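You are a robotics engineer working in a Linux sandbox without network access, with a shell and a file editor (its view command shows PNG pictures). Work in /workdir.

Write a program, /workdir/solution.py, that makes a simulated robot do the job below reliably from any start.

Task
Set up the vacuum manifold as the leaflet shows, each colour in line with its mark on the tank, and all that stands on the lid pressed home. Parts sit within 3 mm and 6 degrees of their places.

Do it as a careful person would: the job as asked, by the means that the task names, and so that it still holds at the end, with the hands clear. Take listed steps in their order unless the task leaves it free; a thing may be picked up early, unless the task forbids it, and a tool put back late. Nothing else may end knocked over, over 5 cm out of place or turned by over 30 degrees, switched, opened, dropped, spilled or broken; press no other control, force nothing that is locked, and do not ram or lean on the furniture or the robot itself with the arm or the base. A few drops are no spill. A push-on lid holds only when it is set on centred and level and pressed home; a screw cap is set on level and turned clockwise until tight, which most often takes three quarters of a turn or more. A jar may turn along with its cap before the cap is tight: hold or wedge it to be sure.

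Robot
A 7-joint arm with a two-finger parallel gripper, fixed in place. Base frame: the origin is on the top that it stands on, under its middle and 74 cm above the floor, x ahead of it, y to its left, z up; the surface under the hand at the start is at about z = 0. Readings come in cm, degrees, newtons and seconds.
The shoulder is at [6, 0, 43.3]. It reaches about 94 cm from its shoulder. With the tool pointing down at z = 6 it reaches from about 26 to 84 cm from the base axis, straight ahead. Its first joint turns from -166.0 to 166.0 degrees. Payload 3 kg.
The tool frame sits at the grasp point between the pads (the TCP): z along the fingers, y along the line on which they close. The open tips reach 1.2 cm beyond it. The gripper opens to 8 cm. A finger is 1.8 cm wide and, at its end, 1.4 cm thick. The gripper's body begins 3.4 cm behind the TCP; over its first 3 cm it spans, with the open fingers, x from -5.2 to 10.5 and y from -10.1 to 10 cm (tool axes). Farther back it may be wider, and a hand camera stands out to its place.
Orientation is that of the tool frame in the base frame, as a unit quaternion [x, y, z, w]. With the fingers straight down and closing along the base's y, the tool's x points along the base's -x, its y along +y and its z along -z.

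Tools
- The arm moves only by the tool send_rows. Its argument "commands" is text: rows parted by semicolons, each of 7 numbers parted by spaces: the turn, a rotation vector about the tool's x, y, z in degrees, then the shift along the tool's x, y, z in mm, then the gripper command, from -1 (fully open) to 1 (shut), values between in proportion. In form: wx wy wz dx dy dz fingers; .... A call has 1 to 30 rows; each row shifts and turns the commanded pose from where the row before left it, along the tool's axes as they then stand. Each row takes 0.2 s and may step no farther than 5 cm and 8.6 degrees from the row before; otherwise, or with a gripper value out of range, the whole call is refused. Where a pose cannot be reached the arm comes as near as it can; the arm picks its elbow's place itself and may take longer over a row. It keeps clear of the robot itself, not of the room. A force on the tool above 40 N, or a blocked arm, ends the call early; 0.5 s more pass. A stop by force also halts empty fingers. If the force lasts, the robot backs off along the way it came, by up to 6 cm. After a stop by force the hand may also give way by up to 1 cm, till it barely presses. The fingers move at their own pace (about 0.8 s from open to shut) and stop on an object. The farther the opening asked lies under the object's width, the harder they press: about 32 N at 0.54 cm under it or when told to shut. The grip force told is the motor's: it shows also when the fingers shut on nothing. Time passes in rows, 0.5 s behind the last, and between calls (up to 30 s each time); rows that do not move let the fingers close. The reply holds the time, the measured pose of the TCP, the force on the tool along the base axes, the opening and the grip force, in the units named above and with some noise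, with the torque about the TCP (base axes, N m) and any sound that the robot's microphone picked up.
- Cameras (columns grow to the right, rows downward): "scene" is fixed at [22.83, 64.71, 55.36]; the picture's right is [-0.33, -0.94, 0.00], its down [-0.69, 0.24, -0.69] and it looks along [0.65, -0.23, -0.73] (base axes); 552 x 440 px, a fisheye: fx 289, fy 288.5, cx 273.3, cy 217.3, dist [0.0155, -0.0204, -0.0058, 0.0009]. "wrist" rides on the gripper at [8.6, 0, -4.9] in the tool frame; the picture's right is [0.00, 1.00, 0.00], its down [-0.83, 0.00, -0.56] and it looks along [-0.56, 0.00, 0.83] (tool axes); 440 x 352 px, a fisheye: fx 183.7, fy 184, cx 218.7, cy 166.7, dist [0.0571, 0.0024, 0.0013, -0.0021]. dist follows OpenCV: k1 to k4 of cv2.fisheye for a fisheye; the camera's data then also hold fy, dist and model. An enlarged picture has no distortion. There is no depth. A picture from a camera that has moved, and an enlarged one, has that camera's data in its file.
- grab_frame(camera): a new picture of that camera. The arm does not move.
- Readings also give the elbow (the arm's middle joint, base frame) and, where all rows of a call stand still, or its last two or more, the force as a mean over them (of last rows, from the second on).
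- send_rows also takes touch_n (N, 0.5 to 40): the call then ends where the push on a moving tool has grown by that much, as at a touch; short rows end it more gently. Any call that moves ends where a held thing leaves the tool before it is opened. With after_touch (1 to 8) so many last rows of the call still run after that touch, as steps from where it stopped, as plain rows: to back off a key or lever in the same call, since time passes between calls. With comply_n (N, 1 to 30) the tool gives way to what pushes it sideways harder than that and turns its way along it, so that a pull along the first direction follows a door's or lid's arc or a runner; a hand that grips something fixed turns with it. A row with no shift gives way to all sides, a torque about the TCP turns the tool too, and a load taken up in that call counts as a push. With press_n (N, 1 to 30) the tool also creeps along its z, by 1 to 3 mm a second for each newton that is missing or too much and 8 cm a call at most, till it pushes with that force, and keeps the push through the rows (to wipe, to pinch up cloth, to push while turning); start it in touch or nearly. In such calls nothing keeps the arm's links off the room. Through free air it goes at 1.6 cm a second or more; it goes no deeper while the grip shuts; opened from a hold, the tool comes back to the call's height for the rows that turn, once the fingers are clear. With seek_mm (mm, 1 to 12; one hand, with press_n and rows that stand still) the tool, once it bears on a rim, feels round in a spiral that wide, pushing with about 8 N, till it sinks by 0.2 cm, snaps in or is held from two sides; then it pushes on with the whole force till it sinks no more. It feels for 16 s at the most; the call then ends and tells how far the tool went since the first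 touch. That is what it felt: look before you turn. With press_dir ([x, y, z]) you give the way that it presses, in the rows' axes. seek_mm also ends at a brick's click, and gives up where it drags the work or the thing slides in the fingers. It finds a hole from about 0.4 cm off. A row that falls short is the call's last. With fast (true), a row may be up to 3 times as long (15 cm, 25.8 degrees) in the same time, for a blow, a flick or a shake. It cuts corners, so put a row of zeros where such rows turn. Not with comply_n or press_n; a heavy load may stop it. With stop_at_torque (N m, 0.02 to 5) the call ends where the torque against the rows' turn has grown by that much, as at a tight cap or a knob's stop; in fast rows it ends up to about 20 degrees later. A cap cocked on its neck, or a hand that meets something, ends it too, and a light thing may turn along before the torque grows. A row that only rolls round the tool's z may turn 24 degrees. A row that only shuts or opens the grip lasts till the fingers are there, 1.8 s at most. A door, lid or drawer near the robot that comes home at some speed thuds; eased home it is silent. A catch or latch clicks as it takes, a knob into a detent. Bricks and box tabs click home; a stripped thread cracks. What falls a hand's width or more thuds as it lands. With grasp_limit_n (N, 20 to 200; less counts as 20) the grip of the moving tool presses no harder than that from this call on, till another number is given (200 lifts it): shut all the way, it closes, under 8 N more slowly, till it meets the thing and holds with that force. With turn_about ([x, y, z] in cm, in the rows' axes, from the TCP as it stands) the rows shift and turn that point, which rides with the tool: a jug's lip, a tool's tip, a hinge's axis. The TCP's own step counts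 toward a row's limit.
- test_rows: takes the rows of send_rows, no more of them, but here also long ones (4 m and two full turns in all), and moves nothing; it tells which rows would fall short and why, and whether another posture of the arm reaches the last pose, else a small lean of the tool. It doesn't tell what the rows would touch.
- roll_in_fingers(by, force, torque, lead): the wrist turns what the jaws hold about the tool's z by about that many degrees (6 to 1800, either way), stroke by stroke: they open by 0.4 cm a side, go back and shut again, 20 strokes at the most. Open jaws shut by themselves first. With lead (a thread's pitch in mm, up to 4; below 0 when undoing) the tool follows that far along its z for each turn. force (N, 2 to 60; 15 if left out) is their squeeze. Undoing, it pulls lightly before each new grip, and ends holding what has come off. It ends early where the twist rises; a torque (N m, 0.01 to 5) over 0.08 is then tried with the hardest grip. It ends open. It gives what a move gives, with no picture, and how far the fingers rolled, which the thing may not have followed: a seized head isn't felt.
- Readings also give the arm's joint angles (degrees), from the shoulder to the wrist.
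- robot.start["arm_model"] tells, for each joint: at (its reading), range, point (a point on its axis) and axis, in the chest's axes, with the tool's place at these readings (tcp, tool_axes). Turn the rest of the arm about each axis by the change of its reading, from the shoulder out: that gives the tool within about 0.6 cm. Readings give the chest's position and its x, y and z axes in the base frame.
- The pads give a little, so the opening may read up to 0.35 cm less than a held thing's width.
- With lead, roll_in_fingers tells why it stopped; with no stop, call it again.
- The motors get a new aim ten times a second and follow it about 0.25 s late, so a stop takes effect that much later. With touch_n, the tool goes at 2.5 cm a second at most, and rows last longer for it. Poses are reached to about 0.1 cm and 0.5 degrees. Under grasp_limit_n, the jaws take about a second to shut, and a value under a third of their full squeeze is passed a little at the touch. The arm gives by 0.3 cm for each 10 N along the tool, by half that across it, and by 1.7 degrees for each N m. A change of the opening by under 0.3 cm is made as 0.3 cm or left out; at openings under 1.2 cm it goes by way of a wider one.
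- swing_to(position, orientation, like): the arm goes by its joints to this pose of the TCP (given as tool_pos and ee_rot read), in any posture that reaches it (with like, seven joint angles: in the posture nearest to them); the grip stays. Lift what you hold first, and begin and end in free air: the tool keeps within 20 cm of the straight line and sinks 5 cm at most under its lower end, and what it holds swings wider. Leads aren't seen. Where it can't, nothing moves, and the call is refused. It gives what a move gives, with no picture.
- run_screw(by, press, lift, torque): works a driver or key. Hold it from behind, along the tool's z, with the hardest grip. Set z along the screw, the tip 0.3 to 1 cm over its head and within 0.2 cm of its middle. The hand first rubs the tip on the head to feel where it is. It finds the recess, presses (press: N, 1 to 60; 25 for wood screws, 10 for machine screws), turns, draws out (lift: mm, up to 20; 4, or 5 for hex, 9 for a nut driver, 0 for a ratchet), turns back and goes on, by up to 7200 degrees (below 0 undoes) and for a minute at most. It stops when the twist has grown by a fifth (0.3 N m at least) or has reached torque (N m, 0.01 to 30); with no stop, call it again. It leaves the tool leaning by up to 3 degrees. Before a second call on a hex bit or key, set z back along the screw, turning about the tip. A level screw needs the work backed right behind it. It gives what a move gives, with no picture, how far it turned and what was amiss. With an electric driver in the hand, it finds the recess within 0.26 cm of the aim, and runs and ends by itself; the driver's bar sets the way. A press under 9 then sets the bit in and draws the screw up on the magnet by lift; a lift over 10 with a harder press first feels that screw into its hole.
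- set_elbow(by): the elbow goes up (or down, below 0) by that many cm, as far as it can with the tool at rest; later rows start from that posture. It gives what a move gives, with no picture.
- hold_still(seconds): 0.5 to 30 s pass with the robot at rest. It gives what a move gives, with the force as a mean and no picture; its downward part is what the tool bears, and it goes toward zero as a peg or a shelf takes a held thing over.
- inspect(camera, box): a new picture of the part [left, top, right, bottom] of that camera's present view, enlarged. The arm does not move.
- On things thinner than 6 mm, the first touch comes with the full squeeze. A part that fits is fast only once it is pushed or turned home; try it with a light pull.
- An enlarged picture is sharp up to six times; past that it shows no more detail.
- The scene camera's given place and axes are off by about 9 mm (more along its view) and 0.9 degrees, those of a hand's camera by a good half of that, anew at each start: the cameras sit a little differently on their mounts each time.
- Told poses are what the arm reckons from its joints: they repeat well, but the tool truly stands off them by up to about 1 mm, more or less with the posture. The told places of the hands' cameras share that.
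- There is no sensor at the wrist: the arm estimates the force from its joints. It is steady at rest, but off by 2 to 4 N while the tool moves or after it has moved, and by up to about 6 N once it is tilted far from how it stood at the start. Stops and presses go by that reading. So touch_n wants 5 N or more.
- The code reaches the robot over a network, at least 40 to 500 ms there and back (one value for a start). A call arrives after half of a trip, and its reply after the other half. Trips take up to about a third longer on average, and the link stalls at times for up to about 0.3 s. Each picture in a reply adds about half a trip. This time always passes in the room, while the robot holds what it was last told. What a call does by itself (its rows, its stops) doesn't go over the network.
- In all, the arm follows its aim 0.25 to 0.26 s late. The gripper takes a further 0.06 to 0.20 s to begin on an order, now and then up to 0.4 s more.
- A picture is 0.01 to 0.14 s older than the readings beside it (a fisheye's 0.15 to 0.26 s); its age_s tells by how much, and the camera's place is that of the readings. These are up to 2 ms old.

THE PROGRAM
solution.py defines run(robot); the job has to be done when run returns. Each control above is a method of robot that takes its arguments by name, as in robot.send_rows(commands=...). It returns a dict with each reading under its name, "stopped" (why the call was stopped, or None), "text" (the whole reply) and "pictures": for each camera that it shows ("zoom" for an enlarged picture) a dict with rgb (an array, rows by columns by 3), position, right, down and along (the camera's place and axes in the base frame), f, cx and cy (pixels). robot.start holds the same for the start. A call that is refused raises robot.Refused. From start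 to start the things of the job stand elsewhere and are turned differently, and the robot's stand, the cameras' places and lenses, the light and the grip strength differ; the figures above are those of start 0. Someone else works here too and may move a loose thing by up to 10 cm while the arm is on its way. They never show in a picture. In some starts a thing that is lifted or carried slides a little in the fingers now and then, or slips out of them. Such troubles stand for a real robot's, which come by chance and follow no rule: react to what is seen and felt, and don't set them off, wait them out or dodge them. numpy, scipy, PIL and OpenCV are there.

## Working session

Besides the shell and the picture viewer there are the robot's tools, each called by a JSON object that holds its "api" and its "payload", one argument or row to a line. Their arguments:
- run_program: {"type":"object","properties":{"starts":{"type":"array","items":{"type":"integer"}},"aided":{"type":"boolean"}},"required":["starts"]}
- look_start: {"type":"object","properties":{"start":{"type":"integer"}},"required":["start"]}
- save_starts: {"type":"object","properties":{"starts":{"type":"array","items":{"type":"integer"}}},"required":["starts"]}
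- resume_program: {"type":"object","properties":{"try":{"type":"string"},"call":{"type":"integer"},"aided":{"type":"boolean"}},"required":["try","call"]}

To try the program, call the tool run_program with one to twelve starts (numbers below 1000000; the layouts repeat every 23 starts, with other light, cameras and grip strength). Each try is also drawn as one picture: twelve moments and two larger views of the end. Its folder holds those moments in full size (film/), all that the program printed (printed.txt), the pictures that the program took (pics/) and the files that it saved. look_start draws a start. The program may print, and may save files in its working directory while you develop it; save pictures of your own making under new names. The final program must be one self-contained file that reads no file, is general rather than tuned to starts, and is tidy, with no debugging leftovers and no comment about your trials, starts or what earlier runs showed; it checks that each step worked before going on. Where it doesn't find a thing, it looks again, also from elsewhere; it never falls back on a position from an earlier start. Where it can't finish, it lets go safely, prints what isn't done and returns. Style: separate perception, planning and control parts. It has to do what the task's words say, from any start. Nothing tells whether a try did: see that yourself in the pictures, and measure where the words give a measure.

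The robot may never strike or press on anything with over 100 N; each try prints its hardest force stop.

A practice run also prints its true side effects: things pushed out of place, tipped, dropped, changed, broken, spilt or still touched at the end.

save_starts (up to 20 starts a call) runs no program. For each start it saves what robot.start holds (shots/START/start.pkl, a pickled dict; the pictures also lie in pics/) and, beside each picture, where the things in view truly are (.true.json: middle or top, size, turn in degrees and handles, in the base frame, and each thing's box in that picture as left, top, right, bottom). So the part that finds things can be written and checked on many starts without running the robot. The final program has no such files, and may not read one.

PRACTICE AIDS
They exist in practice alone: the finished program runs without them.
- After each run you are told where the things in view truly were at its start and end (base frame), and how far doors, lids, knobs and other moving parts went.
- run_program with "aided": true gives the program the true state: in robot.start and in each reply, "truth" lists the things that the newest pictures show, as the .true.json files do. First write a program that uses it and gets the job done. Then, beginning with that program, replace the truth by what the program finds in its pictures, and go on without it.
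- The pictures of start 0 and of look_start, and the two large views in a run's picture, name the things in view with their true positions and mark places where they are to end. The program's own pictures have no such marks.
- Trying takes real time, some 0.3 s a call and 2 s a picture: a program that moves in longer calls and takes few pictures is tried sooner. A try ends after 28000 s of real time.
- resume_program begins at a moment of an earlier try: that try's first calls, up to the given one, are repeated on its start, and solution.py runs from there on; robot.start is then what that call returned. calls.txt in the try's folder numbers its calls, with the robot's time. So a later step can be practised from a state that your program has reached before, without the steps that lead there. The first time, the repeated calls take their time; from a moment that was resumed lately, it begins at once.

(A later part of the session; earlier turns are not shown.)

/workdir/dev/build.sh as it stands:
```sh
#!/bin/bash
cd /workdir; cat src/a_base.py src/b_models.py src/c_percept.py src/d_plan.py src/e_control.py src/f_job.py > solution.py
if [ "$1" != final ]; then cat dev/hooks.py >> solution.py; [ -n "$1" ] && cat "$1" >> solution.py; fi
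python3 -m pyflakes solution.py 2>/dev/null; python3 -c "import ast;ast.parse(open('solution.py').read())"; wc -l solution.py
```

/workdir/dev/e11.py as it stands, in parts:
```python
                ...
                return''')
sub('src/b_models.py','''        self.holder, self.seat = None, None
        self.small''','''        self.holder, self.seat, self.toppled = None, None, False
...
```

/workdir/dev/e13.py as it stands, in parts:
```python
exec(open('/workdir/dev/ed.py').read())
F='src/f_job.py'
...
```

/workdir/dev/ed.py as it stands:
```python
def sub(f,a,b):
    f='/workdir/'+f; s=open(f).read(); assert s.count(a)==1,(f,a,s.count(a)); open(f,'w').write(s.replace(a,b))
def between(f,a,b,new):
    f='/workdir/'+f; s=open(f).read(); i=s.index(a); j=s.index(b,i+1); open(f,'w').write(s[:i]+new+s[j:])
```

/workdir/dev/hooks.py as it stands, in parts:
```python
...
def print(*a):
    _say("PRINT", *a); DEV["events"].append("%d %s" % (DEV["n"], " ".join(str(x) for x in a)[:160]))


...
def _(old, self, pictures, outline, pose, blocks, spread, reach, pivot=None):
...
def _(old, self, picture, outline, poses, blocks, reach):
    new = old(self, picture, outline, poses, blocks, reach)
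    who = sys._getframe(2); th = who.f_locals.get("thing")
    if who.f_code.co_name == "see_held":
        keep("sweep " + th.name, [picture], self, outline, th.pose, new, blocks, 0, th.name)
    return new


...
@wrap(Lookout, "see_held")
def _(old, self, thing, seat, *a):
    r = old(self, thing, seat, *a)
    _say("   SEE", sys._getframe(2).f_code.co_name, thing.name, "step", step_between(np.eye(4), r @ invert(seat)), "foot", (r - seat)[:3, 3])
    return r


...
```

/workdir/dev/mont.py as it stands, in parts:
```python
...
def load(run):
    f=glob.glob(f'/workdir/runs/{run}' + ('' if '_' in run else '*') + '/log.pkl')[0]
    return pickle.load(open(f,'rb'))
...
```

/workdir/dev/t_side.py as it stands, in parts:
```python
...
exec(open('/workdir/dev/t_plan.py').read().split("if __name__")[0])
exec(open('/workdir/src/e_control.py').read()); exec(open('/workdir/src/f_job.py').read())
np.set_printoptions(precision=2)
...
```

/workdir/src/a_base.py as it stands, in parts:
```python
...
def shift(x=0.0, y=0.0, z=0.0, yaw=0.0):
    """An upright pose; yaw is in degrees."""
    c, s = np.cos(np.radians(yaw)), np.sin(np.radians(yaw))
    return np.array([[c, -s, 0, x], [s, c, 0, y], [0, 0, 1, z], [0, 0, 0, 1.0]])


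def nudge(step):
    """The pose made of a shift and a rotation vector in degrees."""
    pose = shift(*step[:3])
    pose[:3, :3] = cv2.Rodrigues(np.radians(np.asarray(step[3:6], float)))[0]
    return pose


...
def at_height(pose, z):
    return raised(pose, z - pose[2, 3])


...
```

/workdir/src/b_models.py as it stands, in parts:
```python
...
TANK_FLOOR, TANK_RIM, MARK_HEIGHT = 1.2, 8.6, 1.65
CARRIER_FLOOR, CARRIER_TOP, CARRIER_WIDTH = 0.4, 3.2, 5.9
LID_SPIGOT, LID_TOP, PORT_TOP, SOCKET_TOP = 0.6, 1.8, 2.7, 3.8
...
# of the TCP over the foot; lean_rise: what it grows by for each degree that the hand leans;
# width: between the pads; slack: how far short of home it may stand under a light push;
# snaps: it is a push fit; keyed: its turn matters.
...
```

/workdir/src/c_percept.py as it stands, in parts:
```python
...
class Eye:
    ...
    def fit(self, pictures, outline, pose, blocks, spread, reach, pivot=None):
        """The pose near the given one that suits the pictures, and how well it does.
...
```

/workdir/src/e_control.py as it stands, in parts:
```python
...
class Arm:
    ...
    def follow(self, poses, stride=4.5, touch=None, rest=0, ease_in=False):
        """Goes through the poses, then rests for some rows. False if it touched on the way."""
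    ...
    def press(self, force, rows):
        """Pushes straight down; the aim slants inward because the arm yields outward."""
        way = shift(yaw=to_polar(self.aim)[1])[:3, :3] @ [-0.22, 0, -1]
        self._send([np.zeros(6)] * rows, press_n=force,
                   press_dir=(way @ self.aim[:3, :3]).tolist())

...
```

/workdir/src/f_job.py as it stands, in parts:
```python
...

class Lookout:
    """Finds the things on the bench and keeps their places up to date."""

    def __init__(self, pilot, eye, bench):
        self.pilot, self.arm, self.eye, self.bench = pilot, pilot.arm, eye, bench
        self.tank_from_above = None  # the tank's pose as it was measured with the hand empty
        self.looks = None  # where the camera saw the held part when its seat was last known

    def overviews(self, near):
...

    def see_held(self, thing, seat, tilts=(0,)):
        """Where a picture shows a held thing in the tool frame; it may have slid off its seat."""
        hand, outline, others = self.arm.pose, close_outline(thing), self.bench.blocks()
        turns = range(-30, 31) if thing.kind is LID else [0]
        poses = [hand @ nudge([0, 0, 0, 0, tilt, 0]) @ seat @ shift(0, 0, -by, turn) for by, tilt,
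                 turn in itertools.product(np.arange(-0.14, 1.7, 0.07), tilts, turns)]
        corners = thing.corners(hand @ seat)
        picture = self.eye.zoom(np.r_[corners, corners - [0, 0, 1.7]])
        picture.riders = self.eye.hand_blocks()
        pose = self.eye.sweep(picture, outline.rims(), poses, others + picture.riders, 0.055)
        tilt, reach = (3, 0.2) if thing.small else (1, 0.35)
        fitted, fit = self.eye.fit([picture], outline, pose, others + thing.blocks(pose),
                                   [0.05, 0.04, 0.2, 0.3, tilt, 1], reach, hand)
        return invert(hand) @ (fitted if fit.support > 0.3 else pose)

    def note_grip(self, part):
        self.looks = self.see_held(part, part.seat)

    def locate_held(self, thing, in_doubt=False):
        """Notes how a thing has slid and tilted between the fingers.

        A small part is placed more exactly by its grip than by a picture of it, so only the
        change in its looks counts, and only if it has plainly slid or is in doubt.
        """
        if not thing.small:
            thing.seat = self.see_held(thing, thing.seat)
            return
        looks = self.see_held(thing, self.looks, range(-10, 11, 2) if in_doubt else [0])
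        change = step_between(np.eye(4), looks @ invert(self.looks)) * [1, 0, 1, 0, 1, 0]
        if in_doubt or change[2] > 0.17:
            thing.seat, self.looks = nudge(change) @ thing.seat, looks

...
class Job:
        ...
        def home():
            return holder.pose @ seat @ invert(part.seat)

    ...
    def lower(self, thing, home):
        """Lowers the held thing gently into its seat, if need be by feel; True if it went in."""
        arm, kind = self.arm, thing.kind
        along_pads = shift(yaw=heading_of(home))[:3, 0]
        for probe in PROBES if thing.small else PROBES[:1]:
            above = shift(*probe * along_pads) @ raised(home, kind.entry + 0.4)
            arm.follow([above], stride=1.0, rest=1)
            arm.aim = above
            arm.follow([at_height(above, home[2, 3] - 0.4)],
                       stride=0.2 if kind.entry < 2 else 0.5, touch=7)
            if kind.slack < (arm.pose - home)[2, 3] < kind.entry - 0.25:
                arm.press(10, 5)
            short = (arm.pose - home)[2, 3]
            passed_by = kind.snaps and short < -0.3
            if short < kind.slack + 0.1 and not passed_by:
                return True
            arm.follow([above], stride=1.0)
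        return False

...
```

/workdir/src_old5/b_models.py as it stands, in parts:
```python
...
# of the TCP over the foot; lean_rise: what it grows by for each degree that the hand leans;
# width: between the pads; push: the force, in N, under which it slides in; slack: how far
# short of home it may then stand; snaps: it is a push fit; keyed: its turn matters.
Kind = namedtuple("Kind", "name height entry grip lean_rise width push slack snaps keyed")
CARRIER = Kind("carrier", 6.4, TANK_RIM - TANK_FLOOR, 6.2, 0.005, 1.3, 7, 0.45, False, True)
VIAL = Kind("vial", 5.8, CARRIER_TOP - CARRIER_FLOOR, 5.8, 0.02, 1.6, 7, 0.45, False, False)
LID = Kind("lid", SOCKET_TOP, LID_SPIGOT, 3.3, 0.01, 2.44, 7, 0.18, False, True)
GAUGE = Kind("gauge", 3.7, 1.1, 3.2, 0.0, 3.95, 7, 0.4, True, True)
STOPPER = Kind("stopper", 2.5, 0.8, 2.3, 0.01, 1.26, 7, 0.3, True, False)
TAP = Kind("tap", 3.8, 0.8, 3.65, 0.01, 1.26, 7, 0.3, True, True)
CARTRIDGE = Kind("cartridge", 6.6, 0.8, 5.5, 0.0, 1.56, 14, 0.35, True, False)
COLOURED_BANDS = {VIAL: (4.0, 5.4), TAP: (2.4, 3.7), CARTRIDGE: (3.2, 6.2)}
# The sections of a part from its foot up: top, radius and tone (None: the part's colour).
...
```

```bash
cd /workdir; sed -n 20,28p src_old5/b_models.py; for r in 024_start34 024_start42 024_start43; do echo == $r; grep -A9 "lower cartridge" runs/$r/log.txt | grep -v "fit\|SEE\|TRUE\|GRASP" | cut -c1-200 | head -24; done
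```

```text
Kind = namedtuple("Kind", "name height entry grip lean_rise width push slack snaps keyed")
CARRIER = Kind("carrier", 6.4, TANK_RIM - TANK_FLOOR, 6.2, 0.005, 1.3, 7, 0.45, False, True)
VIAL = Kind("vial", 5.8, CARRIER_TOP - CARRIER_FLOOR, 5.8, 0.02, 1.6, 7, 0.45, False, False)
LID = Kind("lid", SOCKET_TOP, LID_SPIGOT, 3.3, 0.01, 2.44, 7, 0.18, False, True)
GAUGE = Kind("gauge", 3.7, 1.1, 3.2, 0.0, 3.95, 7, 0.4, True, True)
STOPPER = Kind("stopper", 2.5, 0.8, 2.3, 0.01, 1.26, 7, 0.3, True, False)
TAP = Kind("tap", 3.8, 0.8, 3.65, 0.01, 1.26, 7, 0.3, True, True)
CARTRIDGE = Kind("cartridge", 6.6, 0.8, 5.5, 0.0, 1.56, 14, 0.35, True, False)
COLOURED_BANDS = {VIAL: (4.0, 5.4), TAP: (2.4, 3.7), CARTRIDGE: (3.2, 6.2)}
== 024_start34
[334 550]    lower cartridge home [60.75 -7.36 18.47]
[336 553]       ~  ['stopped in row 4: TOUCH'] [60.74, -7.38, 19.25] F [1.5, -0.6, 1.5] op 1.55
[339 557]       ~  ['stopped in row 6: TOUCH'] [60.9, -7.37, 19.14] F [-2.1, -1.6, 2.0] op 1.55
[342 561]       ~  ['stopped in row 7: TOUCH'] [60.73, -7.37, 19.01] F [-0.3, -1.9, 1.9] op 1.55
[343 563]       ~ 10 [] [60.7, -7.35, 18.82] F [3.0, -2.0, 7.4] op 1.55
[343 563]    LOWERED cartridge True [-0.05  0.01  0.35] [3.0, -2.0, 7.4]
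[343 563] EVENT sought cartridge True [-0.05  0.01  0.35]
[344 564]       ~ 20 ['heard: snap'] [60.63, -7.37, 18.37] F [2.5, -2.6, 20.1] op 1.55
[345 566]       ~ 2 ['heard: pop'] [60.55, -7.31, 18.39] F [1.7, -1.9, 2.6] op 1.55
[345 566] EVENT heard: pop [-2.9, 27.9, -4.5, 117.6, 1.6, 46.3, -5.8]
--
[353 574]    lower cartridge home [60.69 -7.36 18.4 ]
[355 578]       ~  ['stopped in row 8: TOUCH'] [60.76, -7.31, 18.49] F [0.6, -0.7, 1.3] op 1.55
[355 578]    LOWERED cartridge True [0.07 0.05 0.09] [0.6, -0.7, 1.3]
[356 580]       ~ 20 ['heard: snap'] [60.76, -7.38, 18.37] F [-2.0, -0.2, 22.3] op 1.55
[357 581]       ~ 2 [] [60.73, -7.36, 18.4] F [2.1, -2.4, 3.1] op 1.55
--
[373 607]    lower cartridge home [57.55 -7.42 18.47]
[375 610]       ~  ['stopped in row 6: TOUCH'] [57.59, -7.45, 19.06] F [0.3, -0.5, 1.6] op 1.55
[378 614]       ~  ['stopped in row 5: TOUCH'] [57.62, -7.42, 19.16] F [-1.0, 0.4, 2.5] op 1.55
[381 617]       ~  ['stopped in row 4: TOUCH'] [57.41, -7.37, 19.24] F [0.9, -0.1, 1.9] op 1.55
[384 621]       ~  ['stopped in row 5: TOUCH'] [57.81, -7.5, 19.17] F [-0.9, 0.1, 1.5] op 1.55
[387 624]       ~  ['stopped in row 5: TOUCH'] [57.3, -7.35, 19.28] F [0.0, -0.2, 1.6] op 1.55
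[388 625]    LOWERED cartridge False [-0.38 -0.02  1.16] [1.2, 0.8, 0.4]
== 024_start42
[337 509]    lower cartridge home [ 46.78 -37.99  18.31]
[339 512]       ~  ['stopped in row 6: TOUCH'] [46.72, -38.04, 18.89] F [1.1, 2.0, 1.6] op 1.55
[342 515]       ~  ['stopped in row 4: TOUCH'] [46.91, -38.09, 18.97] F [2.3, 0.9, 0.9] op 1.55
[345 519]       ~  ['stopped in row 6: TOUCH'] [46.69, -37.95, 18.89] F [2.5, 0.4, 1.4] op 1.55
[348 522]       ~  ['stopped in row 4: TOUCH'] [46.99, -38.16, 19.06] F [2.2, 1.0, 1.1] op 1.55
[351 525]       ~  ['stopped in row 6: TOUCH'] [46.6, -37.8, 18.89] F [0.9, 1.0, 1.4] op 1.55
[352 526]    LOWERED cartridge False [-0.32  0.28  1.06] [2.7, 0.2, -0.2]
[352 526] EVENT sought cartridge False [-0.32  0.28  1.06]
[353 527] PRINT Trying again, because the red cartridge did not go in.
[355 529] SWING [-25.8, 17.9, -17.9, 119.9, 8.1, 51.1, -2.9] [-43.1, 17.2, 0.1, 119.7, 0.6, 51.1, 2.5] [ 0.03  0.06 -0.01] None
--
[361 534]    lower cartridge home [ 46.65 -37.9   18.29]
[363 537]       ~  ['stopped in row 6: TOUCH'] [46.6, -37.9, 18.87] F [0.8, 0.1, 2.3] op 1.55
[366 541]       ~  ['stopped in row 6: TOUCH'] [46.76, -37.99, 18.82] F [1.3, 1.1, 1.7] op 1.55
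[367 542]       ~ 10 [] [46.78, -37.99, 18.58] F [-0.2, 1.6, 9.5] op 1.55
[367 542]    LOWERED cartridge True [ 0.13 -0.09  0.29] [-0.2, 1.6, 9.5]
[367 542] EVENT sought cartridge True [ 0.13 -0.09  0.29]
[368 544]       ~ 20 ['heard: snap'] [46.74, -37.96, 18.2] F [0.4, 1.7, 19.1] op 1.55
[369 545]       ~ 2 [] [46.74, -37.95, 18.22] F [2.9, -1.0, 1.5] op 1.55
--
[385 569]    lower cartridge home [ 44.5  -35.56  18.39]
[387 572]       ~  ['stopped in row 7: TOUCH'] [44.48, -35.62, 18.91] F [0.3, 0.4, 1.2] op 1.55
[388 574]       ~ 10 [] [44.49, -35.59, 18.69] F [0.9, 1.4, 8.0] op 1.55
[388 574]    LOWERED cartridge True [-0.01 -0.03  0.3 ] [0.9, 1.4, 8.0]
== 024_start43
[331 688]    lower cartridge home [ 46.06 -40.92  18.3 ]
[333 693]       ~  ['stopped in row 6: TOUCH'] [46.08, -40.92, 18.97] F [0.7, -1.6, 3.3] op 1.56
[336 698]       ~  ['stopped in row 6: TOUCH'] [46.21, -41.01, 18.97] F [1.2, -1.0, 3.9] op 1.56
[339 703]       ~  ['stopped in row 5: TOUCH'] [45.93, -40.82, 19.09] F [2.5, -1.6, 1.2] op 1.56
[342 707]       ~  ['stopped in row 5: TOUCH'] [46.29, -41.16, 19.02] F [0.8, -0.7, 0.7] op 1.56
[345 712]       ~  ['stopped in row 4: TOUCH'] [45.81, -40.71, 19.09] F [0.8, -1.3, -0.6] op 1.56
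[346 713]    LOWERED cartridge False [-0.21  0.31  1.2 ] [0.8, -1.9, -2.1]
[346 713] EVENT sought cartridge False [-0.21  0.31  1.2 ]
[347 715] PRINT Trying again, because the red cartridge did not go in.
--
[354 724]    lower cartridge home [ 46.13 -40.9   18.32]
[356 729]       ~  ['stopped in row 6: TOUCH'] [46.12, -40.96, 18.95] F [3.1, -0.8, 0.9] op 1.56
[359 734]       ~  ['stopped in row 4: TOUCH'] [46.18, -40.95, 18.99] F [0.3, -0.8, 0.2] op 1.56
[362 739]       ~  ['stopped in row 5: TOUCH'] [46.09, -40.83, 19.05] F [1.7, -2.2, -0.1] op 1.56
[365 743]       ~  ['stopped in row 4: TOUCH'] [46.3, -41.07, 19.11] F [1.1, -1.1, 1.2] op 1.56
[368 748]       ~  ['stopped in row 4: TOUCH'] [45.99, -40.63, 19.08] F [2.2, -1.2, 0.7] op 1.56
[369 749]    LOWERED cartridge False [-0.29  0.22  1.18] [2.3, -0.4, 1.2]
[369 749] EVENT sought cartridge False [-0.29  0.22  1.18]
[370 751] PRINT Trying again, because the red cartridge did not go in.
--
[377 759]    lower cartridge home [ 46.13 -40.92  18.3 ]
[379 765]       ~  ['stopped in row 7: TOUCH'] [46.15, -40.97, 18.87] F [1.2, -0.5, 1.4] op 1.56
[382 770]       ~  ['stopped in row 6: TOUCH'] [46.23, -41.05, 18.9] F [1.1, -1.4, 1.1] op 1.56
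[385 775]       ~  ['stopped in row 5: TOUCH'] [46.08, -40.79, 19.07] F [2.0, -1.8, -0.2] op 1.56
```

```bash
cd /workdir; cat > /tmp/e.py <<'EOF'
exec(open('/workdir/dev/ed.py').read())
between('src/b_models.py', '# width: between the pads; slack', 'COLOURED_BANDS =', '''# width: between the pads; push: the force, in N, under which it slides in; slack: how far
# short of home it may then stand; snaps: it is a push fit; keyed: its turn matters.
Kind = namedtuple("Kind", "name height entry grip lean_rise width push slack snaps keyed")
CARRIER = Kind("carrier", 6.4, TANK_RIM - TANK_FLOOR, 6.2, 0.005, 1.3, 7, 0.45, False, True)
VIAL = Kind("vial", 5.8, CARRIER_TOP - CARRIER_FLOOR, 5.8, 0.02, 1.6, 7, 0.45, False, False)
LID = Kind("lid", SOCKET_TOP, LID_SPIGOT, 3.3, 0.01, 2.44, 7, 0.18, False, True)
GAUGE = Kind("gauge", 3.7, 1.1, 3.2, 0.0, 3.95, 7, 0.4, True, True)
STOPPER = Kind("stopper", 2.5, 0.8, 2.3, 0.01, 1.26, 7, 0.3, True, False)
TAP = Kind("tap", 3.8, 0.8, 3.65, 0.01, 1.26, 7, 0.3, True, True)
CARTRIDGE = Kind("cartridge", 6.6, 0.8, 5.5, 0.0, 1.56, 14, 0.35, True, False)
''')
sub('src/f_job.py', '''            arm.follow([at_height(above, home[2, 3] - 0.4)],
                       stride=0.2 if kind.entry < 2 else 0.5, touch=7)
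            if kind.slack < (arm.pose - home)[2, 3] < kind.entry - 0.25:
                arm.press(10, 5)
''', '''            arm.follow([at_height(above, home[2, 3] - max(0.4, 0.05 * kind.push))],
                       stride=0.2 if kind.entry < 2 else 0.5, touch=kind.push)
            if kind.slack < (arm.pose - home)[2, 3] < kind.entry - 0.25:
                arm.press(kind.push + 3, 5)
''')
EOF
cat dev/ed.py; python3 /tmp/e.py; sed -n 12,30p src/b_models.py; grep -h "SEE note_grip" -B2 runs/024_start4[257]/log.txt | cut -c1-170 | head -90
```

```text
def sub(f,a,b):
    f='/workdir/'+f; s=open(f).read(); assert s.count(a)==1,(f,a,s.count(a)); open(f,'w').write(s.replace(a,b))
def between(f,a,b,new):
    f='/workdir/'+f; s=open(f).read(); i=s.index(a); j=s.index(b,i+1); open(f,'w').write(s[:i]+new+s[j:])
TANK_FLOOR, TANK_RIM, MARK_HEIGHT = 1.2, 8.6, 1.65
CARRIER_FLOOR, CARRIER_TOP, CARRIER_WIDTH = 0.4, 3.2, 5.9
LID_SPIGOT, LID_TOP, PORT_TOP, SOCKET_TOP = 0.6, 1.8, 2.7, 3.8

# height: from foot to top; entry: how deep the foot goes into its seat; grip: the height
# of the TCP over the foot; lean_rise: what it grows by for each degree that the hand leans;
# width: between the pads; push: the force, in N, under which it slides in; slack: how far
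# short of home it may then stand; snaps: it is a push fit; keyed: its turn matters.
Kind = namedtuple("Kind", "name height entry grip lean_rise width push slack snaps keyed")
CARRIER = Kind("carrier", 6.4, TANK_RIM - TANK_FLOOR, 6.2, 0.005, 1.3, 7, 0.45, False, True)
VIAL = Kind("vial", 5.8, CARRIER_TOP - CARRIER_FLOOR, 5.8, 0.02, 1.6, 7, 0.45, False, False)
LID = Kind("lid", SOCKET_TOP, LID_SPIGOT, 3.3, 0.01, 2.44, 7, 0.18, False, True)
GAUGE = Kind("gauge", 3.7, 1.1, 3.2, 0.0, 3.95, 7, 0.4, True, True)
STOPPER = Kind("stopper", 2.5, 0.8, 2.3, 0.01, 1.26, 7, 0.3, True, False)
TAP = Kind("tap", 3.8, 0.8, 3.65, 0.01, 1.26, 7, 0.3, True, True)
CARTRIDGE = Kind("cartridge", 6.6, 0.8, 5.5, 0.0, 1.56, 14, 0.35, True, False)
COLOURED_BANDS = {VIAL: (4.0, 5.4), TAP: (2.4, 3.7), CARTRIDGE: (3.2, 6.2)}
# The sections of a part from its foot up: top, radius and tone (None: the part's colour).
PROFILES = {VIAL: [(3.6, 0.8, "any"), (5.62, 0.81, None)],
[45 69]    fit locate vial tray sup 0.85 n 405 [ 0.06 -0.02  0.05  0.    0.    0.09]
[48 73]    fit see_held red vial sup 0.67 n 50 [ 0.03  0.03 -0.08  0.03 -1.08  0.02]
[48 73]    SEE note_grip red vial step [ 0.03  0.03 -0.01  0.03 -1.08  0.02] foot [-0.08  0.03 -0.01]
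--
[64 97]    fit locate vial tray sup 0.82 n 245 [-0.01 -0.03  0.02  0.    0.   -0.03]
[67 101]    fit see_held yellow vial sup 0.39 n 38 [ 0.01  0.03 -0.04  0.03 -1.14 -0.09]
[67 101]    SEE note_grip yellow vial step [ 0.01  0.03 -0.04  0.03 -1.14 -0.09] foot [-0.11  0.03 -0.02]
--
[83 124]    fit locate vial tray sup 0.81 n 242 [ 0.03  0.01  0.06  0.    0.   -0.07]
[86 128]    fit see_held green vial sup 0.66 n 50 [ 0.05  0.05 -0.07 -0.04 -1.07  0.03]
[86 128]    SEE note_grip green vial step [ 0.05  0.05  0.   -0.04 -1.07  0.03] foot [-0.06  0.05  0.  ]
--
[101 148]    fit locate vial tray sup 0.85 n 279 [-0.04 -0.    0.01  0.    0.    0.05]
[104 153]    fit see_held blue vial sup 0.70 n 50 [-0.04  0.04 -0.02 -0.25  0.64  0.  ]
[104 153]    SEE note_grip blue vial step [-0.04  0.04  0.05 -0.25  0.64  0.  ] foot [0.02 0.06 0.05]
--
[139 224]    fit locate cartridge tray sup 0.81 n 205 [ 0.12 -0.02 -0.02  0.    0.    0.26]
[142 229]    fit see_held gauge sup 0.53 n 40 [ 0.03 -0.07 -0.04  0.02  0.99 -0.01]
[142 229]    SEE note_grip gauge step [ 0.03 -0.07  0.03  0.02  0.99 -0.01] foot [ 0.09 -0.07  0.03]
--
[169 269]    fit locate cartridge tray sup 0.74 n 206 [-0.01 -0.05 -0.07  0.    0.   -0.09]
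[172 274]    fit see_held stopper sup 0.00 n 0 [0. 0. 0. 0. 0. 0.]
[172 274]    SEE note_grip stopper step [-0.   -0.   -0.14 -0.    0.    0.  ] foot [-0.   -0.   -0.14]
--
[189 300]    fit locate cartridge tray sup 0.80 n 228 [ 0.02 -0.   -0.05  0.    0.   -0.1 ]
[192 305]    fit see_held stopper sup 0.26 n 23 [-0.01  0.05 -0.03 -0.05 -1.92  0.01]
[192 305]    SEE note_grip stopper step [-0.  0.  0.  0. -0. -0.] foot [-0.  0.  0.]
--
[209 332]    fit locate vial tray sup 0.85 n 225 [ 0.03  0.01  0.    0.    0.   -0.05]
[212 336]    fit see_held red tap sup 0.70 n 58 [ 0.08  0.02 -0.03 -0.04 -0.67 -0.01]
[212 336]    SEE note_grip red tap step [ 0.08  0.02 -0.1  -0.04 -0.67 -0.01] foot [ 0.04  0.03 -0.1 ]
--
[238 372]    fit locate vial tray sup 0.84 n 193 [ 0.03 -0.02  0.07 -0.    0.   -0.  ]
[241 376]    fit see_held yellow tap sup 0.60 n 55 [ 0.05  0.03 -0.01 -0.12 -0.84 -0.03]
[241 376]    SEE note_grip yellow tap step [ 0.05  0.03 -0.01 -0.12 -0.84 -0.03] foot [-0.01  0.04 -0.02]
--
[268 412]    fit locate vial tray sup 0.90 n 111 [-0.07 -0.01  0.03  0.    0.    0.01]
[271 417]    fit see_held green tap sup 0.60 n 53 [ 0.09  0.04 -0.06 -0.18 -0.62  0.46]
[271 417]    SEE note_grip green tap step [ 0.09  0.04 -0.06 -0.18 -0.62  0.46] foot [ 0.05  0.06 -0.05]
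--
[297 452]    fit locate vial tray sup 0.79 n 113 [ 0.01  0.    0.01  0.    0.   -0.02]
[300 457]    fit see_held blue tap sup 0.65 n 55 [ 0.07  0.04 -0.08 -0.24 -0.6   0.  ]
[300 457]    SEE note_grip blue tap step [ 0.07  0.04 -0.08 -0.24 -0.6   0.  ] foot [ 0.03  0.05 -0.08]
--
[326 494]    fit locate cartridge tray sup 0.84 n 201 [-0.04  0.03 -0.01  0.    0.   -0.1 ]
[329 499]    fit see_held red cartridge sup 0.62 n 94 [-0.04  0.    0.01  0.39  0.06  0.61]
[329 499]    SEE note_grip red cartridge step [-0.04  0.    0.01  0.39  0.06  0.61] foot [-0.04 -0.04  0.01]
--
[374 555]    fit locate cartridge tray sup 0.84 n 266 [ 0.01 -0.   -0.02  0.    0.    0.04]
[377 560]    fit see_held yellow cartridge sup 0.60 n 81 [ 0.01  0.03  0.01 -0.12  0.03 -0.  ]
[377 560]    SEE note_grip yellow cartridge step [ 0.01  0.03  0.01 -0.12  0.03 -0.  ] foot [0.01 0.04 0.01]
--
[395 587]    fit locate cartridge tray sup 0.82 n 162 [0.01 0.03 0.03 0.   0.   0.01]
[398 592]    fit see_held green cartridge sup 0.51 n 88 [-0.02  0.04  0.04 -0.14  0.01 -0.14]
[398 592]    SEE note_grip green cartridge step [-0.02  0.04  0.04 -0.14  0.01 -0.14] foot [-0.01  0.06  0.04]
--
[429 634]    fit locate cartridge tray sup 0.86 n 119 [-0.04 -0.02 -0.02 -0.    0.   -0.03]
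[432 639]    fit see_held blue cartridge sup 0.71 n 98 [-0.01 -0.01  0.02  0.43  0.12 -0.02]
[432 639]    SEE note_grip blue cartridge step [-0.01 -0.01  0.02  0.43  0.12 -0.02] foot [ 0.   -0.05  0.02]
--
[47 73]    fit locate vial tray sup 0.84 n 398 [ 0.04 -0.08  0.07  0.    0.    0.07]
[50 78]    fit see_held red vial sup 0.57 n 48 [ 0.04 -0.03 -0.06  0.06 -1.   -0.03]
[50 78]    SEE note_grip red vial step [ 0.04 -0.03  0.01  0.06 -1.   -0.03] foot [-0.07 -0.04  0.01]
--
[66 102]    fit locate vial tray sup 0.83 n 247 [ 0.04 -0.01  0.04  0.    0.   -0.04]
[69 107]    fit see_held yellow vial sup 0.81 n 56 [-0.04 -0.    0.04 -0.17 -0.44  0.8 ]
[69 107]    SEE note_grip yellow vial step [-0.06 -0.   -0.02 -0.17 -0.44  0.8 ] foot [-0.11  0.05 -0.  ]
--
[87 140]    fit locate vial tray sup 0.84 n 251 [-0.02  0.03  0.06  0.    0.    0.  ]
[90 145]    fit see_held green vial sup 0.50 n 44 [ 0.02  0.03 -0.06 -0.27 -0.75 -0.01]
[90 145]    SEE note_grip green vial step [ 0.02  0.03  0.01 -0.27 -0.75 -0.01] foot [-0.05  0.05  0.01]
--
[107 170]    fit locate vial tray sup 0.87 n 241 [-0.02 -0.05  0.03 -0.    0.    0.04]
[110 175]    fit see_held blue vial sup 0.62 n 51 [ 0.03 -0.02 -0.04  0.1  -0.87 -0.16]
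[110 175]    SEE note_grip blue vial step [ 0.03 -0.02 -0.04  0.1  -0.87 -0.16] foot [-0.06 -0.03 -0.02]
--
[160 306]    fit locate cartridge tray sup 0.85 n 246 [ 0.1   0.05  0.03  0.   -0.    0.19]
[163 312]    fit see_held gauge sup 0.67 n 48 [ 0.01 -0.02  0.05  0.02 -0.79 -0.01]
[163 312]    SEE note_grip gauge step [ 0.01 -0.02  0.05  0.02 -0.79 -0.01] foot [-0.03 -0.02  0.06]
--
[190 354]    fit locate cartridge tray sup 0.72 n 203 [-0.01 -0.01 -0.    0.    0.    0.02]
[193 359]    fit see_held stopper sup 0.15 n 19 [-0.02 -0.05  0.   -0.02 -0.94 -0.03]
[193 359]    SEE note_grip stopper step [ 0.  0.  0. -0.  0. -0.] foot [0. 0. 0.]
--
[210 386]    fit locate cartridge tray sup 0.84 n 244 [ 0.   -0.01  0.01  0.   -0.   -0.16]
[213 391]    fit see_held stopper sup 0.24 n 22 [-0.   -0.03 -0.03 -0.05 -1.28 -0.01]
[213 391]    SEE note_grip stopper step [ 0. -0. -0.  0. -0.  0.] foot [ 0. -0. -0.]
--
[231 420]    fit locate vial tray sup 0.85 n 218 [ 0.02  0.04  0.02 -0.   -0.   -0.08]
[234 425]    fit see_held red tap sup 0.48 n 48 [ 0.05 -0.05 -0.01  0.46 -0.05 -0.42]
```

```bash
cd /workdir; cat dev/t_see.py; python3 dev/t_see.py "024_*"; grep -h "SEE.*stopper" runs/024_start*/log.txt | cut -c1-170 | head -70
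```

```text
import glob,re,collections,sys,numpy as np
np.set_printoptions(precision=2,suppress=True,linewidth=200)
S=collections.defaultdict(list)
num=lambda s:np.array(s.split(),float)
for f in sorted(glob.glob('/workdir/runs/%s/log.txt'%sys.argv[1])):
    L=open(f).read().split('\n'); ref=None
    for i,l in enumerate(L):
        m=re.search(r'SEE (\w+) (.*?) step \[(.*?)\] foot \[(.*?)\]',l)
        if not m: continue
        kind=m[2].split()[-1]; sup=float(re.search(r'sup (\S+)',L[i-1])[1])
        if m[1]=='note_grip': ref=(sup,num(m[3]),num(m[4])); n=0; S[kind+' ref'].append([sup,*num(m[3])[[0,2,4]],num(m[4])[0]]); continue
        if kind in('lid','carrier') or ref is None: continue
        n+=1
        t=re.search(r'TRUE held .*?\[(.*?)\] yaw \S+ tilt (\d+)',L[i+1])
        if n>2: continue
        st,ft=num(m[3]),num(m[4]); tr=num(t[1]) if t else np.zeros(3)
        if n==1 and (tr[2]>0.2 or st[2]>0.12): print(f.split('/')[-2],l.split()[0],m[2],'sup %.2f %.2f'%(ref[0],sup),'ref',ref[1][[0,2,4]],'step',st[[0,2,4]],'true',tr,t and t[2])
        elif n==1: S[kind].append([sup,*st[[0,2,4]],ft[0]])
print('sup dx dz tilt footx')
for k,v in sorted(S.items()):
    v=np.array(v); print('%-14s'%k,len(v),'mean',v.mean(0),'std',v.std(0),'min',v.min(0),'max',v.max(0))
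024_start32 [175 stopper sup 0.00 0.45 ref [-0.   -0.14  0.  ] step [-0.01  0.18  1.15] true [ 0.02 -0.09  0.  ] 0
024_start34 [48 red vial sup 0.74 0.67 ref [ 0.01 -0.07 -0.6 ] step [-0.02  0.16  0.49] true [-0.02 -0.06  0.23] 0
024_start39 [68 yellow vial sup 0.73 0.68 ref [ 0.02 -0.04 -0.99] step [ 0.01  0.17 -0.04] true [0.07 0.04 0.25] 1
024_start39 [87 green vial sup 0.63 0.62 ref [ 0.02 -0.02 -0.97] step [ 0.01  0.18 -0.16] true [0.04 0.06 0.28] 0
024_start39 [180 stopper sup 0.00 0.56 ref [ 0.   -0.14  0.  ] step [-0.01  0.18  1.22] true [ 0.11  0.06 -0.01] 0
024_start41 [460 green cartridge sup 0.56 0.70 ref [-0.05  0.04  0.13] step [0.02 0.21 0.31] true [ 0.04 -0.    0.25] 1
024_start43 [175 stopper sup 0.00 0.52 ref [-0.   -0.14  0.  ] step [-0.01  0.16  1.26] true [ 0.04 -0.02 -0.01] 0
024_start43 [195 stopper sup 0.26 0.58 ref [-0.   -0.07  0.  ] step [-0.01  0.13  1.34] true [0. 0. 0.] None
024_start46 [175 stopper sup 0.00 0.52 ref [-0.   -0.14 -0.  ] step [0.01 0.14 1.49] true [ 0.01  0.03 -0.05] 0
024_start47 [182 stopper sup 0.00 0.55 ref [-0.   -0.14  0.  ] step [0.   0.24 0.85] true [0.   0.   0.04] 0
sup dx dz tilt footx
cartridge      29 mean [ 0.68 -0.01  0.    0.06 -0.  ] std [0.05 0.03 0.03 0.17 0.04] min [ 0.53 -0.05 -0.07 -0.24 -0.07] max [0.83 0.07 0.07 0.64 0.14]
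cartridge ref  30 mean [ 0.61 -0.02  0.    0.2  -0.  ] std [0.08 0.02 0.02 0.16 0.02] min [ 0.36 -0.06 -0.03 -0.2  -0.04] max [0.73 0.01 0.04 0.73 0.07]
gauge          10 mean [ 0.6   0.01 -0.01  0.77  0.06] std [0.05 0.02 0.03 1.01 0.06] min [ 0.52 -0.01 -0.05 -1.35 -0.07] max [0.71 0.05 0.04 2.19 0.15]
gauge ref      11 mean [ 0.56  0.02  0.01 -0.34  0.  ] std [0.09 0.02 0.02 0.63 0.04] min [ 0.37 -0.01 -0.02 -0.96 -0.05] max [0.67 0.07 0.05 0.99 0.09]
stopper        14 mean [0.57 0.   0.03 1.08 0.04] std [0.05 0.01 0.07 0.77 0.04] min [ 0.43 -0.02 -0.18 -1.26 -0.05] max [0.65 0.02 0.09 2.17 0.1 ]
stopper ref    20 mean [ 0.17 -0.   -0.05 -0.15 -0.01] std [0.17 0.01 0.08 0.56 0.03] min [ 0.   -0.03 -0.14 -2.54 -0.13] max [ 0.62  0.02  0.14 -0.    0.01]
tap            40 mean [ 0.57  0.   -0.01 -0.16 -0.01] std [0.07 0.02 0.03 0.68 0.04] min [ 0.39 -0.04 -0.06 -1.11 -0.09] max [0.68 0.05 0.06 3.58 0.18]
tap ref        40 mean [ 0.55  0.04 -0.09 -0.08  0.04] std [0.08 0.02 0.03 0.54 0.03] min [ 0.39  0.   -0.18 -0.84 -0.03] max [ 0.7   0.09 -0.01  1.8   0.15]
vial           41 mean [ 0.65 -0.   -0.   -0.03 -0.  ] std [0.1  0.02 0.02 0.16 0.02] min [ 0.41 -0.05 -0.06 -0.62 -0.07] max [0.84 0.03 0.04 0.27 0.05]
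vial ref       44 mean [ 0.66  0.02 -0.03 -0.75 -0.06] std [0.1  0.02 0.03 0.27 0.02] min [ 0.39 -0.06 -0.1  -1.14 -0.11] max [0.82 0.05 0.05 0.64 0.02]
[171 287]    SEE note_grip stopper step [-0.    0.   -0.14  0.    0.   -0.  ] foot [-0.    0.   -0.14]
[175 293]    SEE locate_held stopper step [-0.01  0.02  0.18  0.01  1.15  0.01] foot [0.04 0.02 0.18]
[178 296]    SEE locate_held stopper step [-0.01  0.02  0.    0.01  0.46  0.01] foot [0.01 0.02 0.  ]
[190 317]    SEE note_grip stopper step [ 0.02 -0.01  0.05  0.05 -0.42  0.  ] foot [ 0.01 -0.02  0.05]
[195 324]    SEE locate_held stopper step [-0.01  0.03  0.06 -0.01  1.62  0.01] foot [0.05 0.03 0.06]
[198 326]    SEE locate_held stopper step [-0.02  0.01  0.03 -0.02  1.02  0.  ] foot [0.02 0.01 0.03]
[171 296]    SEE note_grip stopper step [-0.  0. -0.  0.  0.  0.] foot [ 0.  0. -0.]
[176 303]    SEE locate_held stopper step [ 0.02  0.04 -0.01 -0.1   1.55  0.01] foot [ 0.08  0.05 -0.01]
[179 306]    SEE locate_held stopper step [-0.    0.04  0.04 -0.02  0.93  0.  ] foot [0.04 0.04 0.04]
[191 328]    SEE note_grip stopper step [ 0.  0.  0.  0. -0.  0.] foot [0. 0. 0.]
[197 337]    SEE locate_held stopper step [ 0.02  0.01  0.07  0.05  2.17 -0.  ] foot [0.1  0.01 0.06]
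[200 340]    SEE locate_held stopper step [-0.    0.05  0.11 -0.01  1.65  0.03] foot [0.06 0.05 0.11]
[175 279]    SEE note_grip stopper step [ 0.   -0.   -0.14 -0.    0.    0.  ] foot [ 0.   -0.   -0.14]
[180 286]    SEE locate_held stopper step [-0.01 -0.01  0.18 -0.03  1.22  0.  ] foot [ 0.04 -0.01  0.18]
[183 289]    SEE locate_held stopper step [-0.01 -0.   -0.04 -0.01  0.92  0.  ] foot [ 0.03 -0.   -0.04]
[195 310]    SEE note_grip stopper step [-0.   -0.   -0.07  0.    0.    0.  ] foot [-0.   -0.   -0.07]
[200 318]    SEE locate_held stopper step [ 0.01 -0.02  0.03  0.07  1.08 -0.  ] foot [ 0.05 -0.02  0.03]
[203 320]    SEE locate_held stopper step [ 0.01 -0.02  0.02  0.06  0.74 -0.  ] foot [ 0.03 -0.03  0.02]
[170 299]    SEE note_grip stopper step [ 0.    0.    0.14 -0.   -0.   -0.  ] foot [0.   0.   0.14]
[174 305]    SEE locate_held stopper step [ 0.02  0.05 -0.18 -0.09  0.95  0.04] foot [ 0.06  0.05 -0.18]
[177 308]    SEE locate_held stopper step [ 0.02  0.04 -0.18 -0.01  1.15  0.02] foot [ 0.07  0.04 -0.18]
[189 331]    SEE note_grip stopper step [-0.03  0.04  0.01  0.02 -2.54  0.02] foot [-0.13  0.04  0.01]
[193 337]    SEE locate_held stopper step [0.   0.03 0.06 0.01 2.01 0.  ] foot [0.08 0.03 0.06]
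[196 340]    SEE locate_held stopper step [-0.02  0.01  0.13 -0.02  1.24 -0.  ] foot [0.03 0.02 0.13]
[172 274]    SEE note_grip stopper step [-0.   -0.   -0.14 -0.    0.    0.  ] foot [-0.   -0.   -0.14]
[177 282]    SEE locate_held stopper step [-0.    0.03  0.09 -0.03  0.72  0.01] foot [0.02 0.03 0.09]
[180 284]    SEE locate_held stopper step [-0.01  0.03  0.11 -0.04  0.65  0.02] foot [0.02 0.03 0.11]
[192 305]    SEE note_grip stopper step [-0.  0.  0.  0. -0. -0.] foot [-0.  0.  0.]
[197 313]    SEE locate_held stopper step [-0.01  0.01  0.04 -0.04  1.04  0.01] foot [0.03 0.01 0.04]
[200 315]    SEE locate_held stopper step [-0.01  0.    0.04 -0.03  1.11  0.  ] foot [0.03 0.   0.04]
[171 367]    SEE note_grip stopper step [-0.    0.   -0.14  0.    0.    0.  ] foot [-0.    0.   -0.14]
[175 374]    SEE locate_held stopper step [-0.01  0.05  0.16 -0.02  1.26  0.03] foot [0.03 0.05 0.16]
[178 379]    SEE locate_held stopper step [-0.    0.02  0.18  0.01  1.54  0.01] foot [0.05 0.02 0.18]
[190 407]    SEE note_grip stopper step [-0.   -0.   -0.07 -0.    0.    0.  ] foot [-0.   -0.   -0.07]
[195 416]    SEE locate_held stopper step [-0.01  0.03  0.13 -0.02  1.34  0.01] foot [0.04 0.03 0.13]
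[198 421]    SEE locate_held stopper step [ 0.    0.04  0.14 -0.06  1.27  0.02] foot [0.05 0.04 0.14]
[172 328]    SEE note_grip stopper step [-0.    0.   -0.14  0.   -0.    0.  ] foot [-0.    0.   -0.14]
[177 337]    SEE locate_held stopper step [-0.   -0.01  0.09  0.06 -1.26 -0.  ] foot [-0.05 -0.01  0.1 ]
[180 340]    SEE locate_held stopper step [ 0.01  0.02  0.09  0.04 -0.64  0.02] foot [-0.01  0.02  0.09]
[192 364]    SEE note_grip stopper step [ 0. -0.  0.  0.  0.  0.] foot [0. 0. 0.]
[197 373]    SEE locate_held stopper step [ 0.02 -0.02  0.   -0.02  1.11 -0.01] foot [ 0.07 -0.02 -0.  ]
[200 376]    SEE locate_held stopper step [-0.01 -0.01  0.06  0.07 -2.11 -0.  ] foot [-0.09 -0.02  0.06]
[193 359]    SEE note_grip stopper step [ 0.  0.  0. -0.  0. -0.] foot [0. 0. 0.]
[198 367]    SEE locate_held stopper step [-0.   -0.04  0.01  0.04  0.96 -0.03] foot [ 0.04 -0.05  0.01]
[201 370]    SEE locate_held stopper step [-0.02 -0.02  0.02  0.03  0.92 -0.01] foot [ 0.01 -0.02  0.02]
[213 391]    SEE note_grip stopper step [ 0. -0. -0.  0. -0.  0.] foot [ 0. -0. -0.]
[218 399]    SEE locate_held stopper step [-0.02 -0.03  0.08 -0.03  0.95 -0.01] foot [ 0.01 -0.03  0.08]
[221 402]    SEE locate_held stopper step [-0.02 -0.04  0.07  0.03  0.66 -0.02] foot [ 0.01 -0.04  0.07]
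[170 320]    SEE note_grip stopper step [-0.    0.   -0.14  0.   -0.    0.  ] foot [-0.    0.   -0.14]
[175 328]    SEE locate_held stopper step [ 0.01  0.    0.14 -0.04  1.49  0.01] foot [0.07 0.   0.14]
[178 332]    SEE locate_held stopper step [ 0.01 -0.03  0.16 -0.04  1.34 -0.01] foot [ 0.06 -0.02  0.15]
[191 359]    SEE note_grip stopper step [-0.  0. -0.  0.  0. -0.] foot [-0.  0.  0.]
[196 369]    SEE locate_held stopper step [ 0.   -0.01  0.05  0.04  0.93 -0.01] foot [ 0.04 -0.01  0.05]
[199 372]    SEE locate_held stopper step [ 0.01  0.    0.04  0.01  1.23 -0.  ] foot [0.06 0.   0.04]
[178 289]    SEE note_grip stopper step [-0.    0.   -0.14 -0.    0.   -0.  ] foot [-0.    0.   -0.14]
[182 294]    SEE locate_held stopper step [ 0.    0.03  0.24 -0.    0.85  0.02] foot [0.03 0.03 0.24]
[185 297]    SEE locate_held stopper step [-0.01 -0.01 -0.02  0.02  0.67 -0.01] foot [ 0.02 -0.01 -0.02]
[197 318]    SEE note_grip stopper step [ 0. -0.  0. -0. -0.  0.] foot [ 0. -0.  0.]
[202 326]    SEE locate_held stopper step [-0.01  0.05  0.08 -0.03  1.3   0.04] foot [0.04 0.05 0.07]
[205 328]    SEE locate_held stopper step [0.   0.01 0.04 0.04 1.14 0.  ] foot [0.05 0.01 0.04]
```

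```bash
cd /workdir; cat > /tmp/e.py <<'EOF'
exec(open('/workdir/dev/ed.py').read())
sub('src/f_job.py', 'def see_held(self, thing, seat, tilts=(0,)):', 'def see_held(self, thing, seat, slides=SLIDES, tilts=(0,)):')
sub('src/f_job.py', '''        poses = [hand @ nudge([0, 0, 0, 0, tilt, 0]) @ seat @ shift(0, 0, -by, turn) for by, tilt,
                 turn in itertools.product(np.arange(-0.14, 1.7, 0.07), tilts, turns)]
''', '''        poses = [hand @ nudge([0, 0, 0, 0, tilt, 0]) @ seat @ shift(0, 0, -by, turn)
                 for by, tilt, turn in itertools.product(slides, tilts, turns)]
''')
sub('src/f_job.py', 'corners - [0, 0, 1.7]])', 'corners - [0, 0, SLIDES[-1]]])')
sub('src/f_job.py', 'fitted if fit.support > 0.3 else pose', 'fitted if fit.support > 0.33 else pose')
sub('src/f_job.py', 'self.looks = self.see_held(part, part.seat)', 'self.looks = self.see_held(part, part.seat, [0])')
sub('src/f_job.py', 'self.see_held(thing, self.looks, range(-10, 11, 2) if in_doubt else [0])', 'self.see_held(thing, self.looks, tilts=range(-10, 11, 2) if in_doubt else [0])')
sub('src/f_job.py', 'change[2] > 0.17', 'change[2] > 0.13')
sub('src/f_job.py', 'class Lookout:', 'SLIDES = np.arange(-0.14, 1.7, 0.07)  # how far a held thing may have slid down\n\n\nclass Lookout:')
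sub('dev/hooks.py', '''def _(old, self, thing, seat, *a):
    r = old(self, thing, seat, *a)''', '''def _(old, self, thing, seat, *a, **k):
    r = old(self, thing, seat, *a, **k)''')
EOF
python3 /tmp/e.py; dev/build.sh; cat > /tmp/s.py <<'EOF'
import pickle,glob,numpy as np
np.set_printoptions(precision=0,suppress=True,linewidth=200)
rows=[]
for f in glob.glob('/workdir/shots/*/start.pkl'):
    s=int(f.split('/')[-2]); d=pickle.load(open(f,'rb'))
    p=np.array(d['tool_pos']); az=np.degrees(np.arctan2(p[1],p[0]-6))
    rows.append((s%23,s,az,np.hypot(p[0]-6,p[1]),p[2],np.array(d['joint angles']),np.array(d['ee_rot'])))
for r in sorted(rows,key=lambda r:r[:2]):
    if abs(r[2])>70 or abs(r[5][2])>10 or r[0]==15: print(r[0],r[1],'az %.0f r %.0f z %.0f'%r[2:5],r[5],np.round(r[6]*100))
print(len(rows))
d=pickle.load(open('/workdir/shots/38/start.pkl','rb')); print(d['text'][:1500]); print(d['arm_model'])
EOF
python3 /tmp/s.py
```

```text
2021 solution.py
1 1 az -72 r 45 z 33 [-72.  -8.  -0. 144.   0.  43. -72.] [ -0. 100.   0.   0.]
1 208 az -11 r 43 z 28 [ 42.  -9. -54. 151. -13.  36.  -1.] [ -0. 100.   0.   0.]
1 231 az -83 r 53 z 28 [-82.   9.  -1. 131.   0.  40. -84.] [ -0. 100.   0.   0.]
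1 254 az -6 r 43 z 28 [ 22.  -6. -28. 151.  -5.  34.  -2.] [  0. 100.   0.   0.]
1 277 az -85 r 37 z 35 [-84. -24.  -1. 157.  -0.  47. -85.] [ -0. 100.   0.   0.]
2 209 az -15 r 43 z 32 [ 16. -13. -31. 149. -10.  42.  -7.] [  0. 100.   0.   0.]
3 3 az -24 r 43 z 35 [ 12. -17. -36. 146. -14.  49. -14.] [ -0. 100.   0.   0.]
3 210 az -21 r 49 z 27 [-68.   7.  46. 140.  -9.  36. -15.] [  0. 100.   0.   0.]
4 211 az 79 r 45 z 32 [ 77.  -7.   3. 144.   0.  43.  79.] [  0. 100.   0.   0.]
6 6 az -6 r 43 z 30 [ 11.  -8. -17. 150.  -4.  38.  -3.] [  0. 100.   0.   0.]
8 238 az -85 r 44 z 33 [-85. -10.  -1. 146.  -0.  44. -85.] [  0. 100.   0.   0.]
8 261 az -79 r 50 z 31 [-78.   2.  -1. 135.   0.  42. -79.] [ -0. 100.   0.   0.]
10 10 az 85 r 53 z 37 [ 85.   2.   0. 126.   0.  52.  85.] [  0. 100.   0.   0.]
10 217 az 77 r 44 z 37 [ 75. -14.   2. 144.   1.  50.  76.] [  0. 100.   0.   0.]
11 218 az -15 r 43 z 33 [ 14. -14. -30. 148. -10.  44.  -8.] [  0. 100.   0.   0.]
12 12 az -86 r 50 z 29 [-85.   4.  -1. 137.   0.  39. -86.] [ -0. 100.  -0.   0.]
12 219 az -106 r 53 z 32 [-105.    6.   -1.  129.    0.   45. -106.] [  0. 100.   0.   0.]
12 265 az -18 r 43 z 35 [ 19. -16. -38. 146. -13.  48.  -8.] [  0. 100.   0.   0.]
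14 14 az -72 r 45 z 36 [-72. -10.   0. 142.   0.  48. -72.] [  0. 100.   0.   0.]
14 221 az -7 r 43 z 28 [ 32.  -6. -39. 151.  -7.  35.  -2.] [  0. 100.   0.  -0.]
14 267 az -14 r 43 z 31 [ 15. -12. -29. 149.  -8.  41.  -7.] [  0. 100.   0.   0.]
15 15 az 89 r 52 z 31 [ 89.   4.  -0. 132.   0.  43.  89.] [  0. 100.   0.   0.]
15 38 az 124 r 59 z 27 [  8. -52. 106. 114.  58.  63.  88.] [ -0. 100.   0.   0.]
15 61 az 47 r 45 z 26 [ 46.   1.   1. 146.   0.  33.  47.] [  0. 100.   0.  -0.]
15 84 az 101 r 43 z 37 [ 53. -22.  47. 145.  21.  53.  85.] [ -0. 100.  -0.   0.]
15 107 az 128 r 59 z 30 [ 14. -50. 104. 113.  54.  66.  94.] [ -0. 100.   0.  -0.]
15 222 az 126 r 59 z 29 [ 12. -50. 104. 113.  56.  65.  92.] [ -0. 100.   0.   0.]
15 245 az 56 r 51 z 32 [ 55.   3.   1. 133.   0.  44.  56.] [  0. 100.   0.   0.]
15 268 az 74 r 41 z 31 [ 72. -13.   2. 152.   1.  40.  73.] [  0. 100.  -0.   0.]
16 246 az -17 r 49 z 26 [-55.   8.  37. 138.  -9.  35. -11.] [  0. 100.   0.   0.]
17 201 az -25 r 41 z 33 [ 11. -18. -37. 151. -16.  45. -13.] [  0. 100.  -0.   0.]
17 224 az -6 r 42 z 28 [ 14.  -8. -20. 152.  -4.  35.  -2.] [  0. 100.   0.   0.]
18 18 az -9 r 42 z 29 [ 30.  -9. -40. 151. -10.  36.  -2.] [  0. 100.   0.   0.]
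18 202 az -10 r 42 z 28 [ 28.  -8. -40. 151.  -9.  35.  -4.] [  0. 100.   0.   0.]
18 225 az -6 r 43 z 31 [  9. -10. -15. 150.  -4.  39.  -4.] [ -0. 100.   0.   0.]
19 203 az -11 r 46 z 32 [ 36.  -7. -47. 143.  -8.  42.  -5.] [ -0. 100.  -0.   0.]
19 272 az -38 r 44 z 36 [ 13. -21. -51. 144. -21.  51. -22.] [  0. 100.  -0.   0.]
20 227 az -79 r 41 z 32 [-79. -14.  -0. 152.  -0.  42. -79.] [ -0. 100.   0.   0.]
21 205 az 86 r 55 z 36 [ 86.   5.   0. 124.   0.  51.  86.] [  0. 100.   0.  -0.]
21 251 az 90 r 42 z 36 [ 67. -18.  23. 148.   9.  49.  82.] [  0. 100.   0.  -0.]
22 229 az -79 r 47 z 27 [-79.   2.  -1. 143.   0.  35. -80.] [ -0. 100.   0.   0.]
106
time_s: 0.0
tool_pos: [-26.85, 49.15, 26.72]
ee_rot: [-0.001, 1.0, 0.001, 0.0]
wrist_force: [0.0, 0.0, 0.0]
torque: [0.0, 0.0, 0.0]
opening: 8.02
finger_force: 0.0
joint angles: [8.5, -51.9, 106.5, 113.9, 57.9, 62.9, 88.2]
elbow: [-21.18, 3.9, 61.0]
chest position: [-0.0, 0.01, 43.29]
chest axes: [[1.0, 0.0004, 0.0], [-0.0004, 1.0, 0.0], [0.0, 0.0, 1.0]]
{'at': [8.47, -51.85, 106.54, 113.86, 57.87, 62.92, 88.22], 'range': [[-164.0, 164.0], [-99.0, 99.0], [-164.0, 164.0], [6.0, 174.0], [-164.0, 164.0], [-33.0, 179.0], [-209.0, 119.0]], 'point': [[6.0, 0.0, 0.0], [6.0, 0.0, 0.0], [-18.58, -3.66, 19.52], [-21.18, 3.95, 17.68], [-27.09, 40.34, 4.13], [-27.09, 40.34, 4.13], [-26.83, 49.14, -6.56]], 'axis': [[0.0, 0.0, 1.0], [-0.1474, 0.9891, 0.0], [-0.7779, -0.1159, 0.6177], [-0.5437, -0.3688, -0.7539], [0.0264, 0.8903, -0.4545], [-0.9996, 0.03, 0.0008], [-0.0007, 0.0009, -1.0]], 'slides': [False, False, False, False, False, False, False], 'tcp': [-26.84, 49.15, -16.56], 'tool_axes': [[-1.0, -0.001, 0.0007], [-0.001, 1.0, 0.0009], [-0.0007, 0.0009, -1.0]]}
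```

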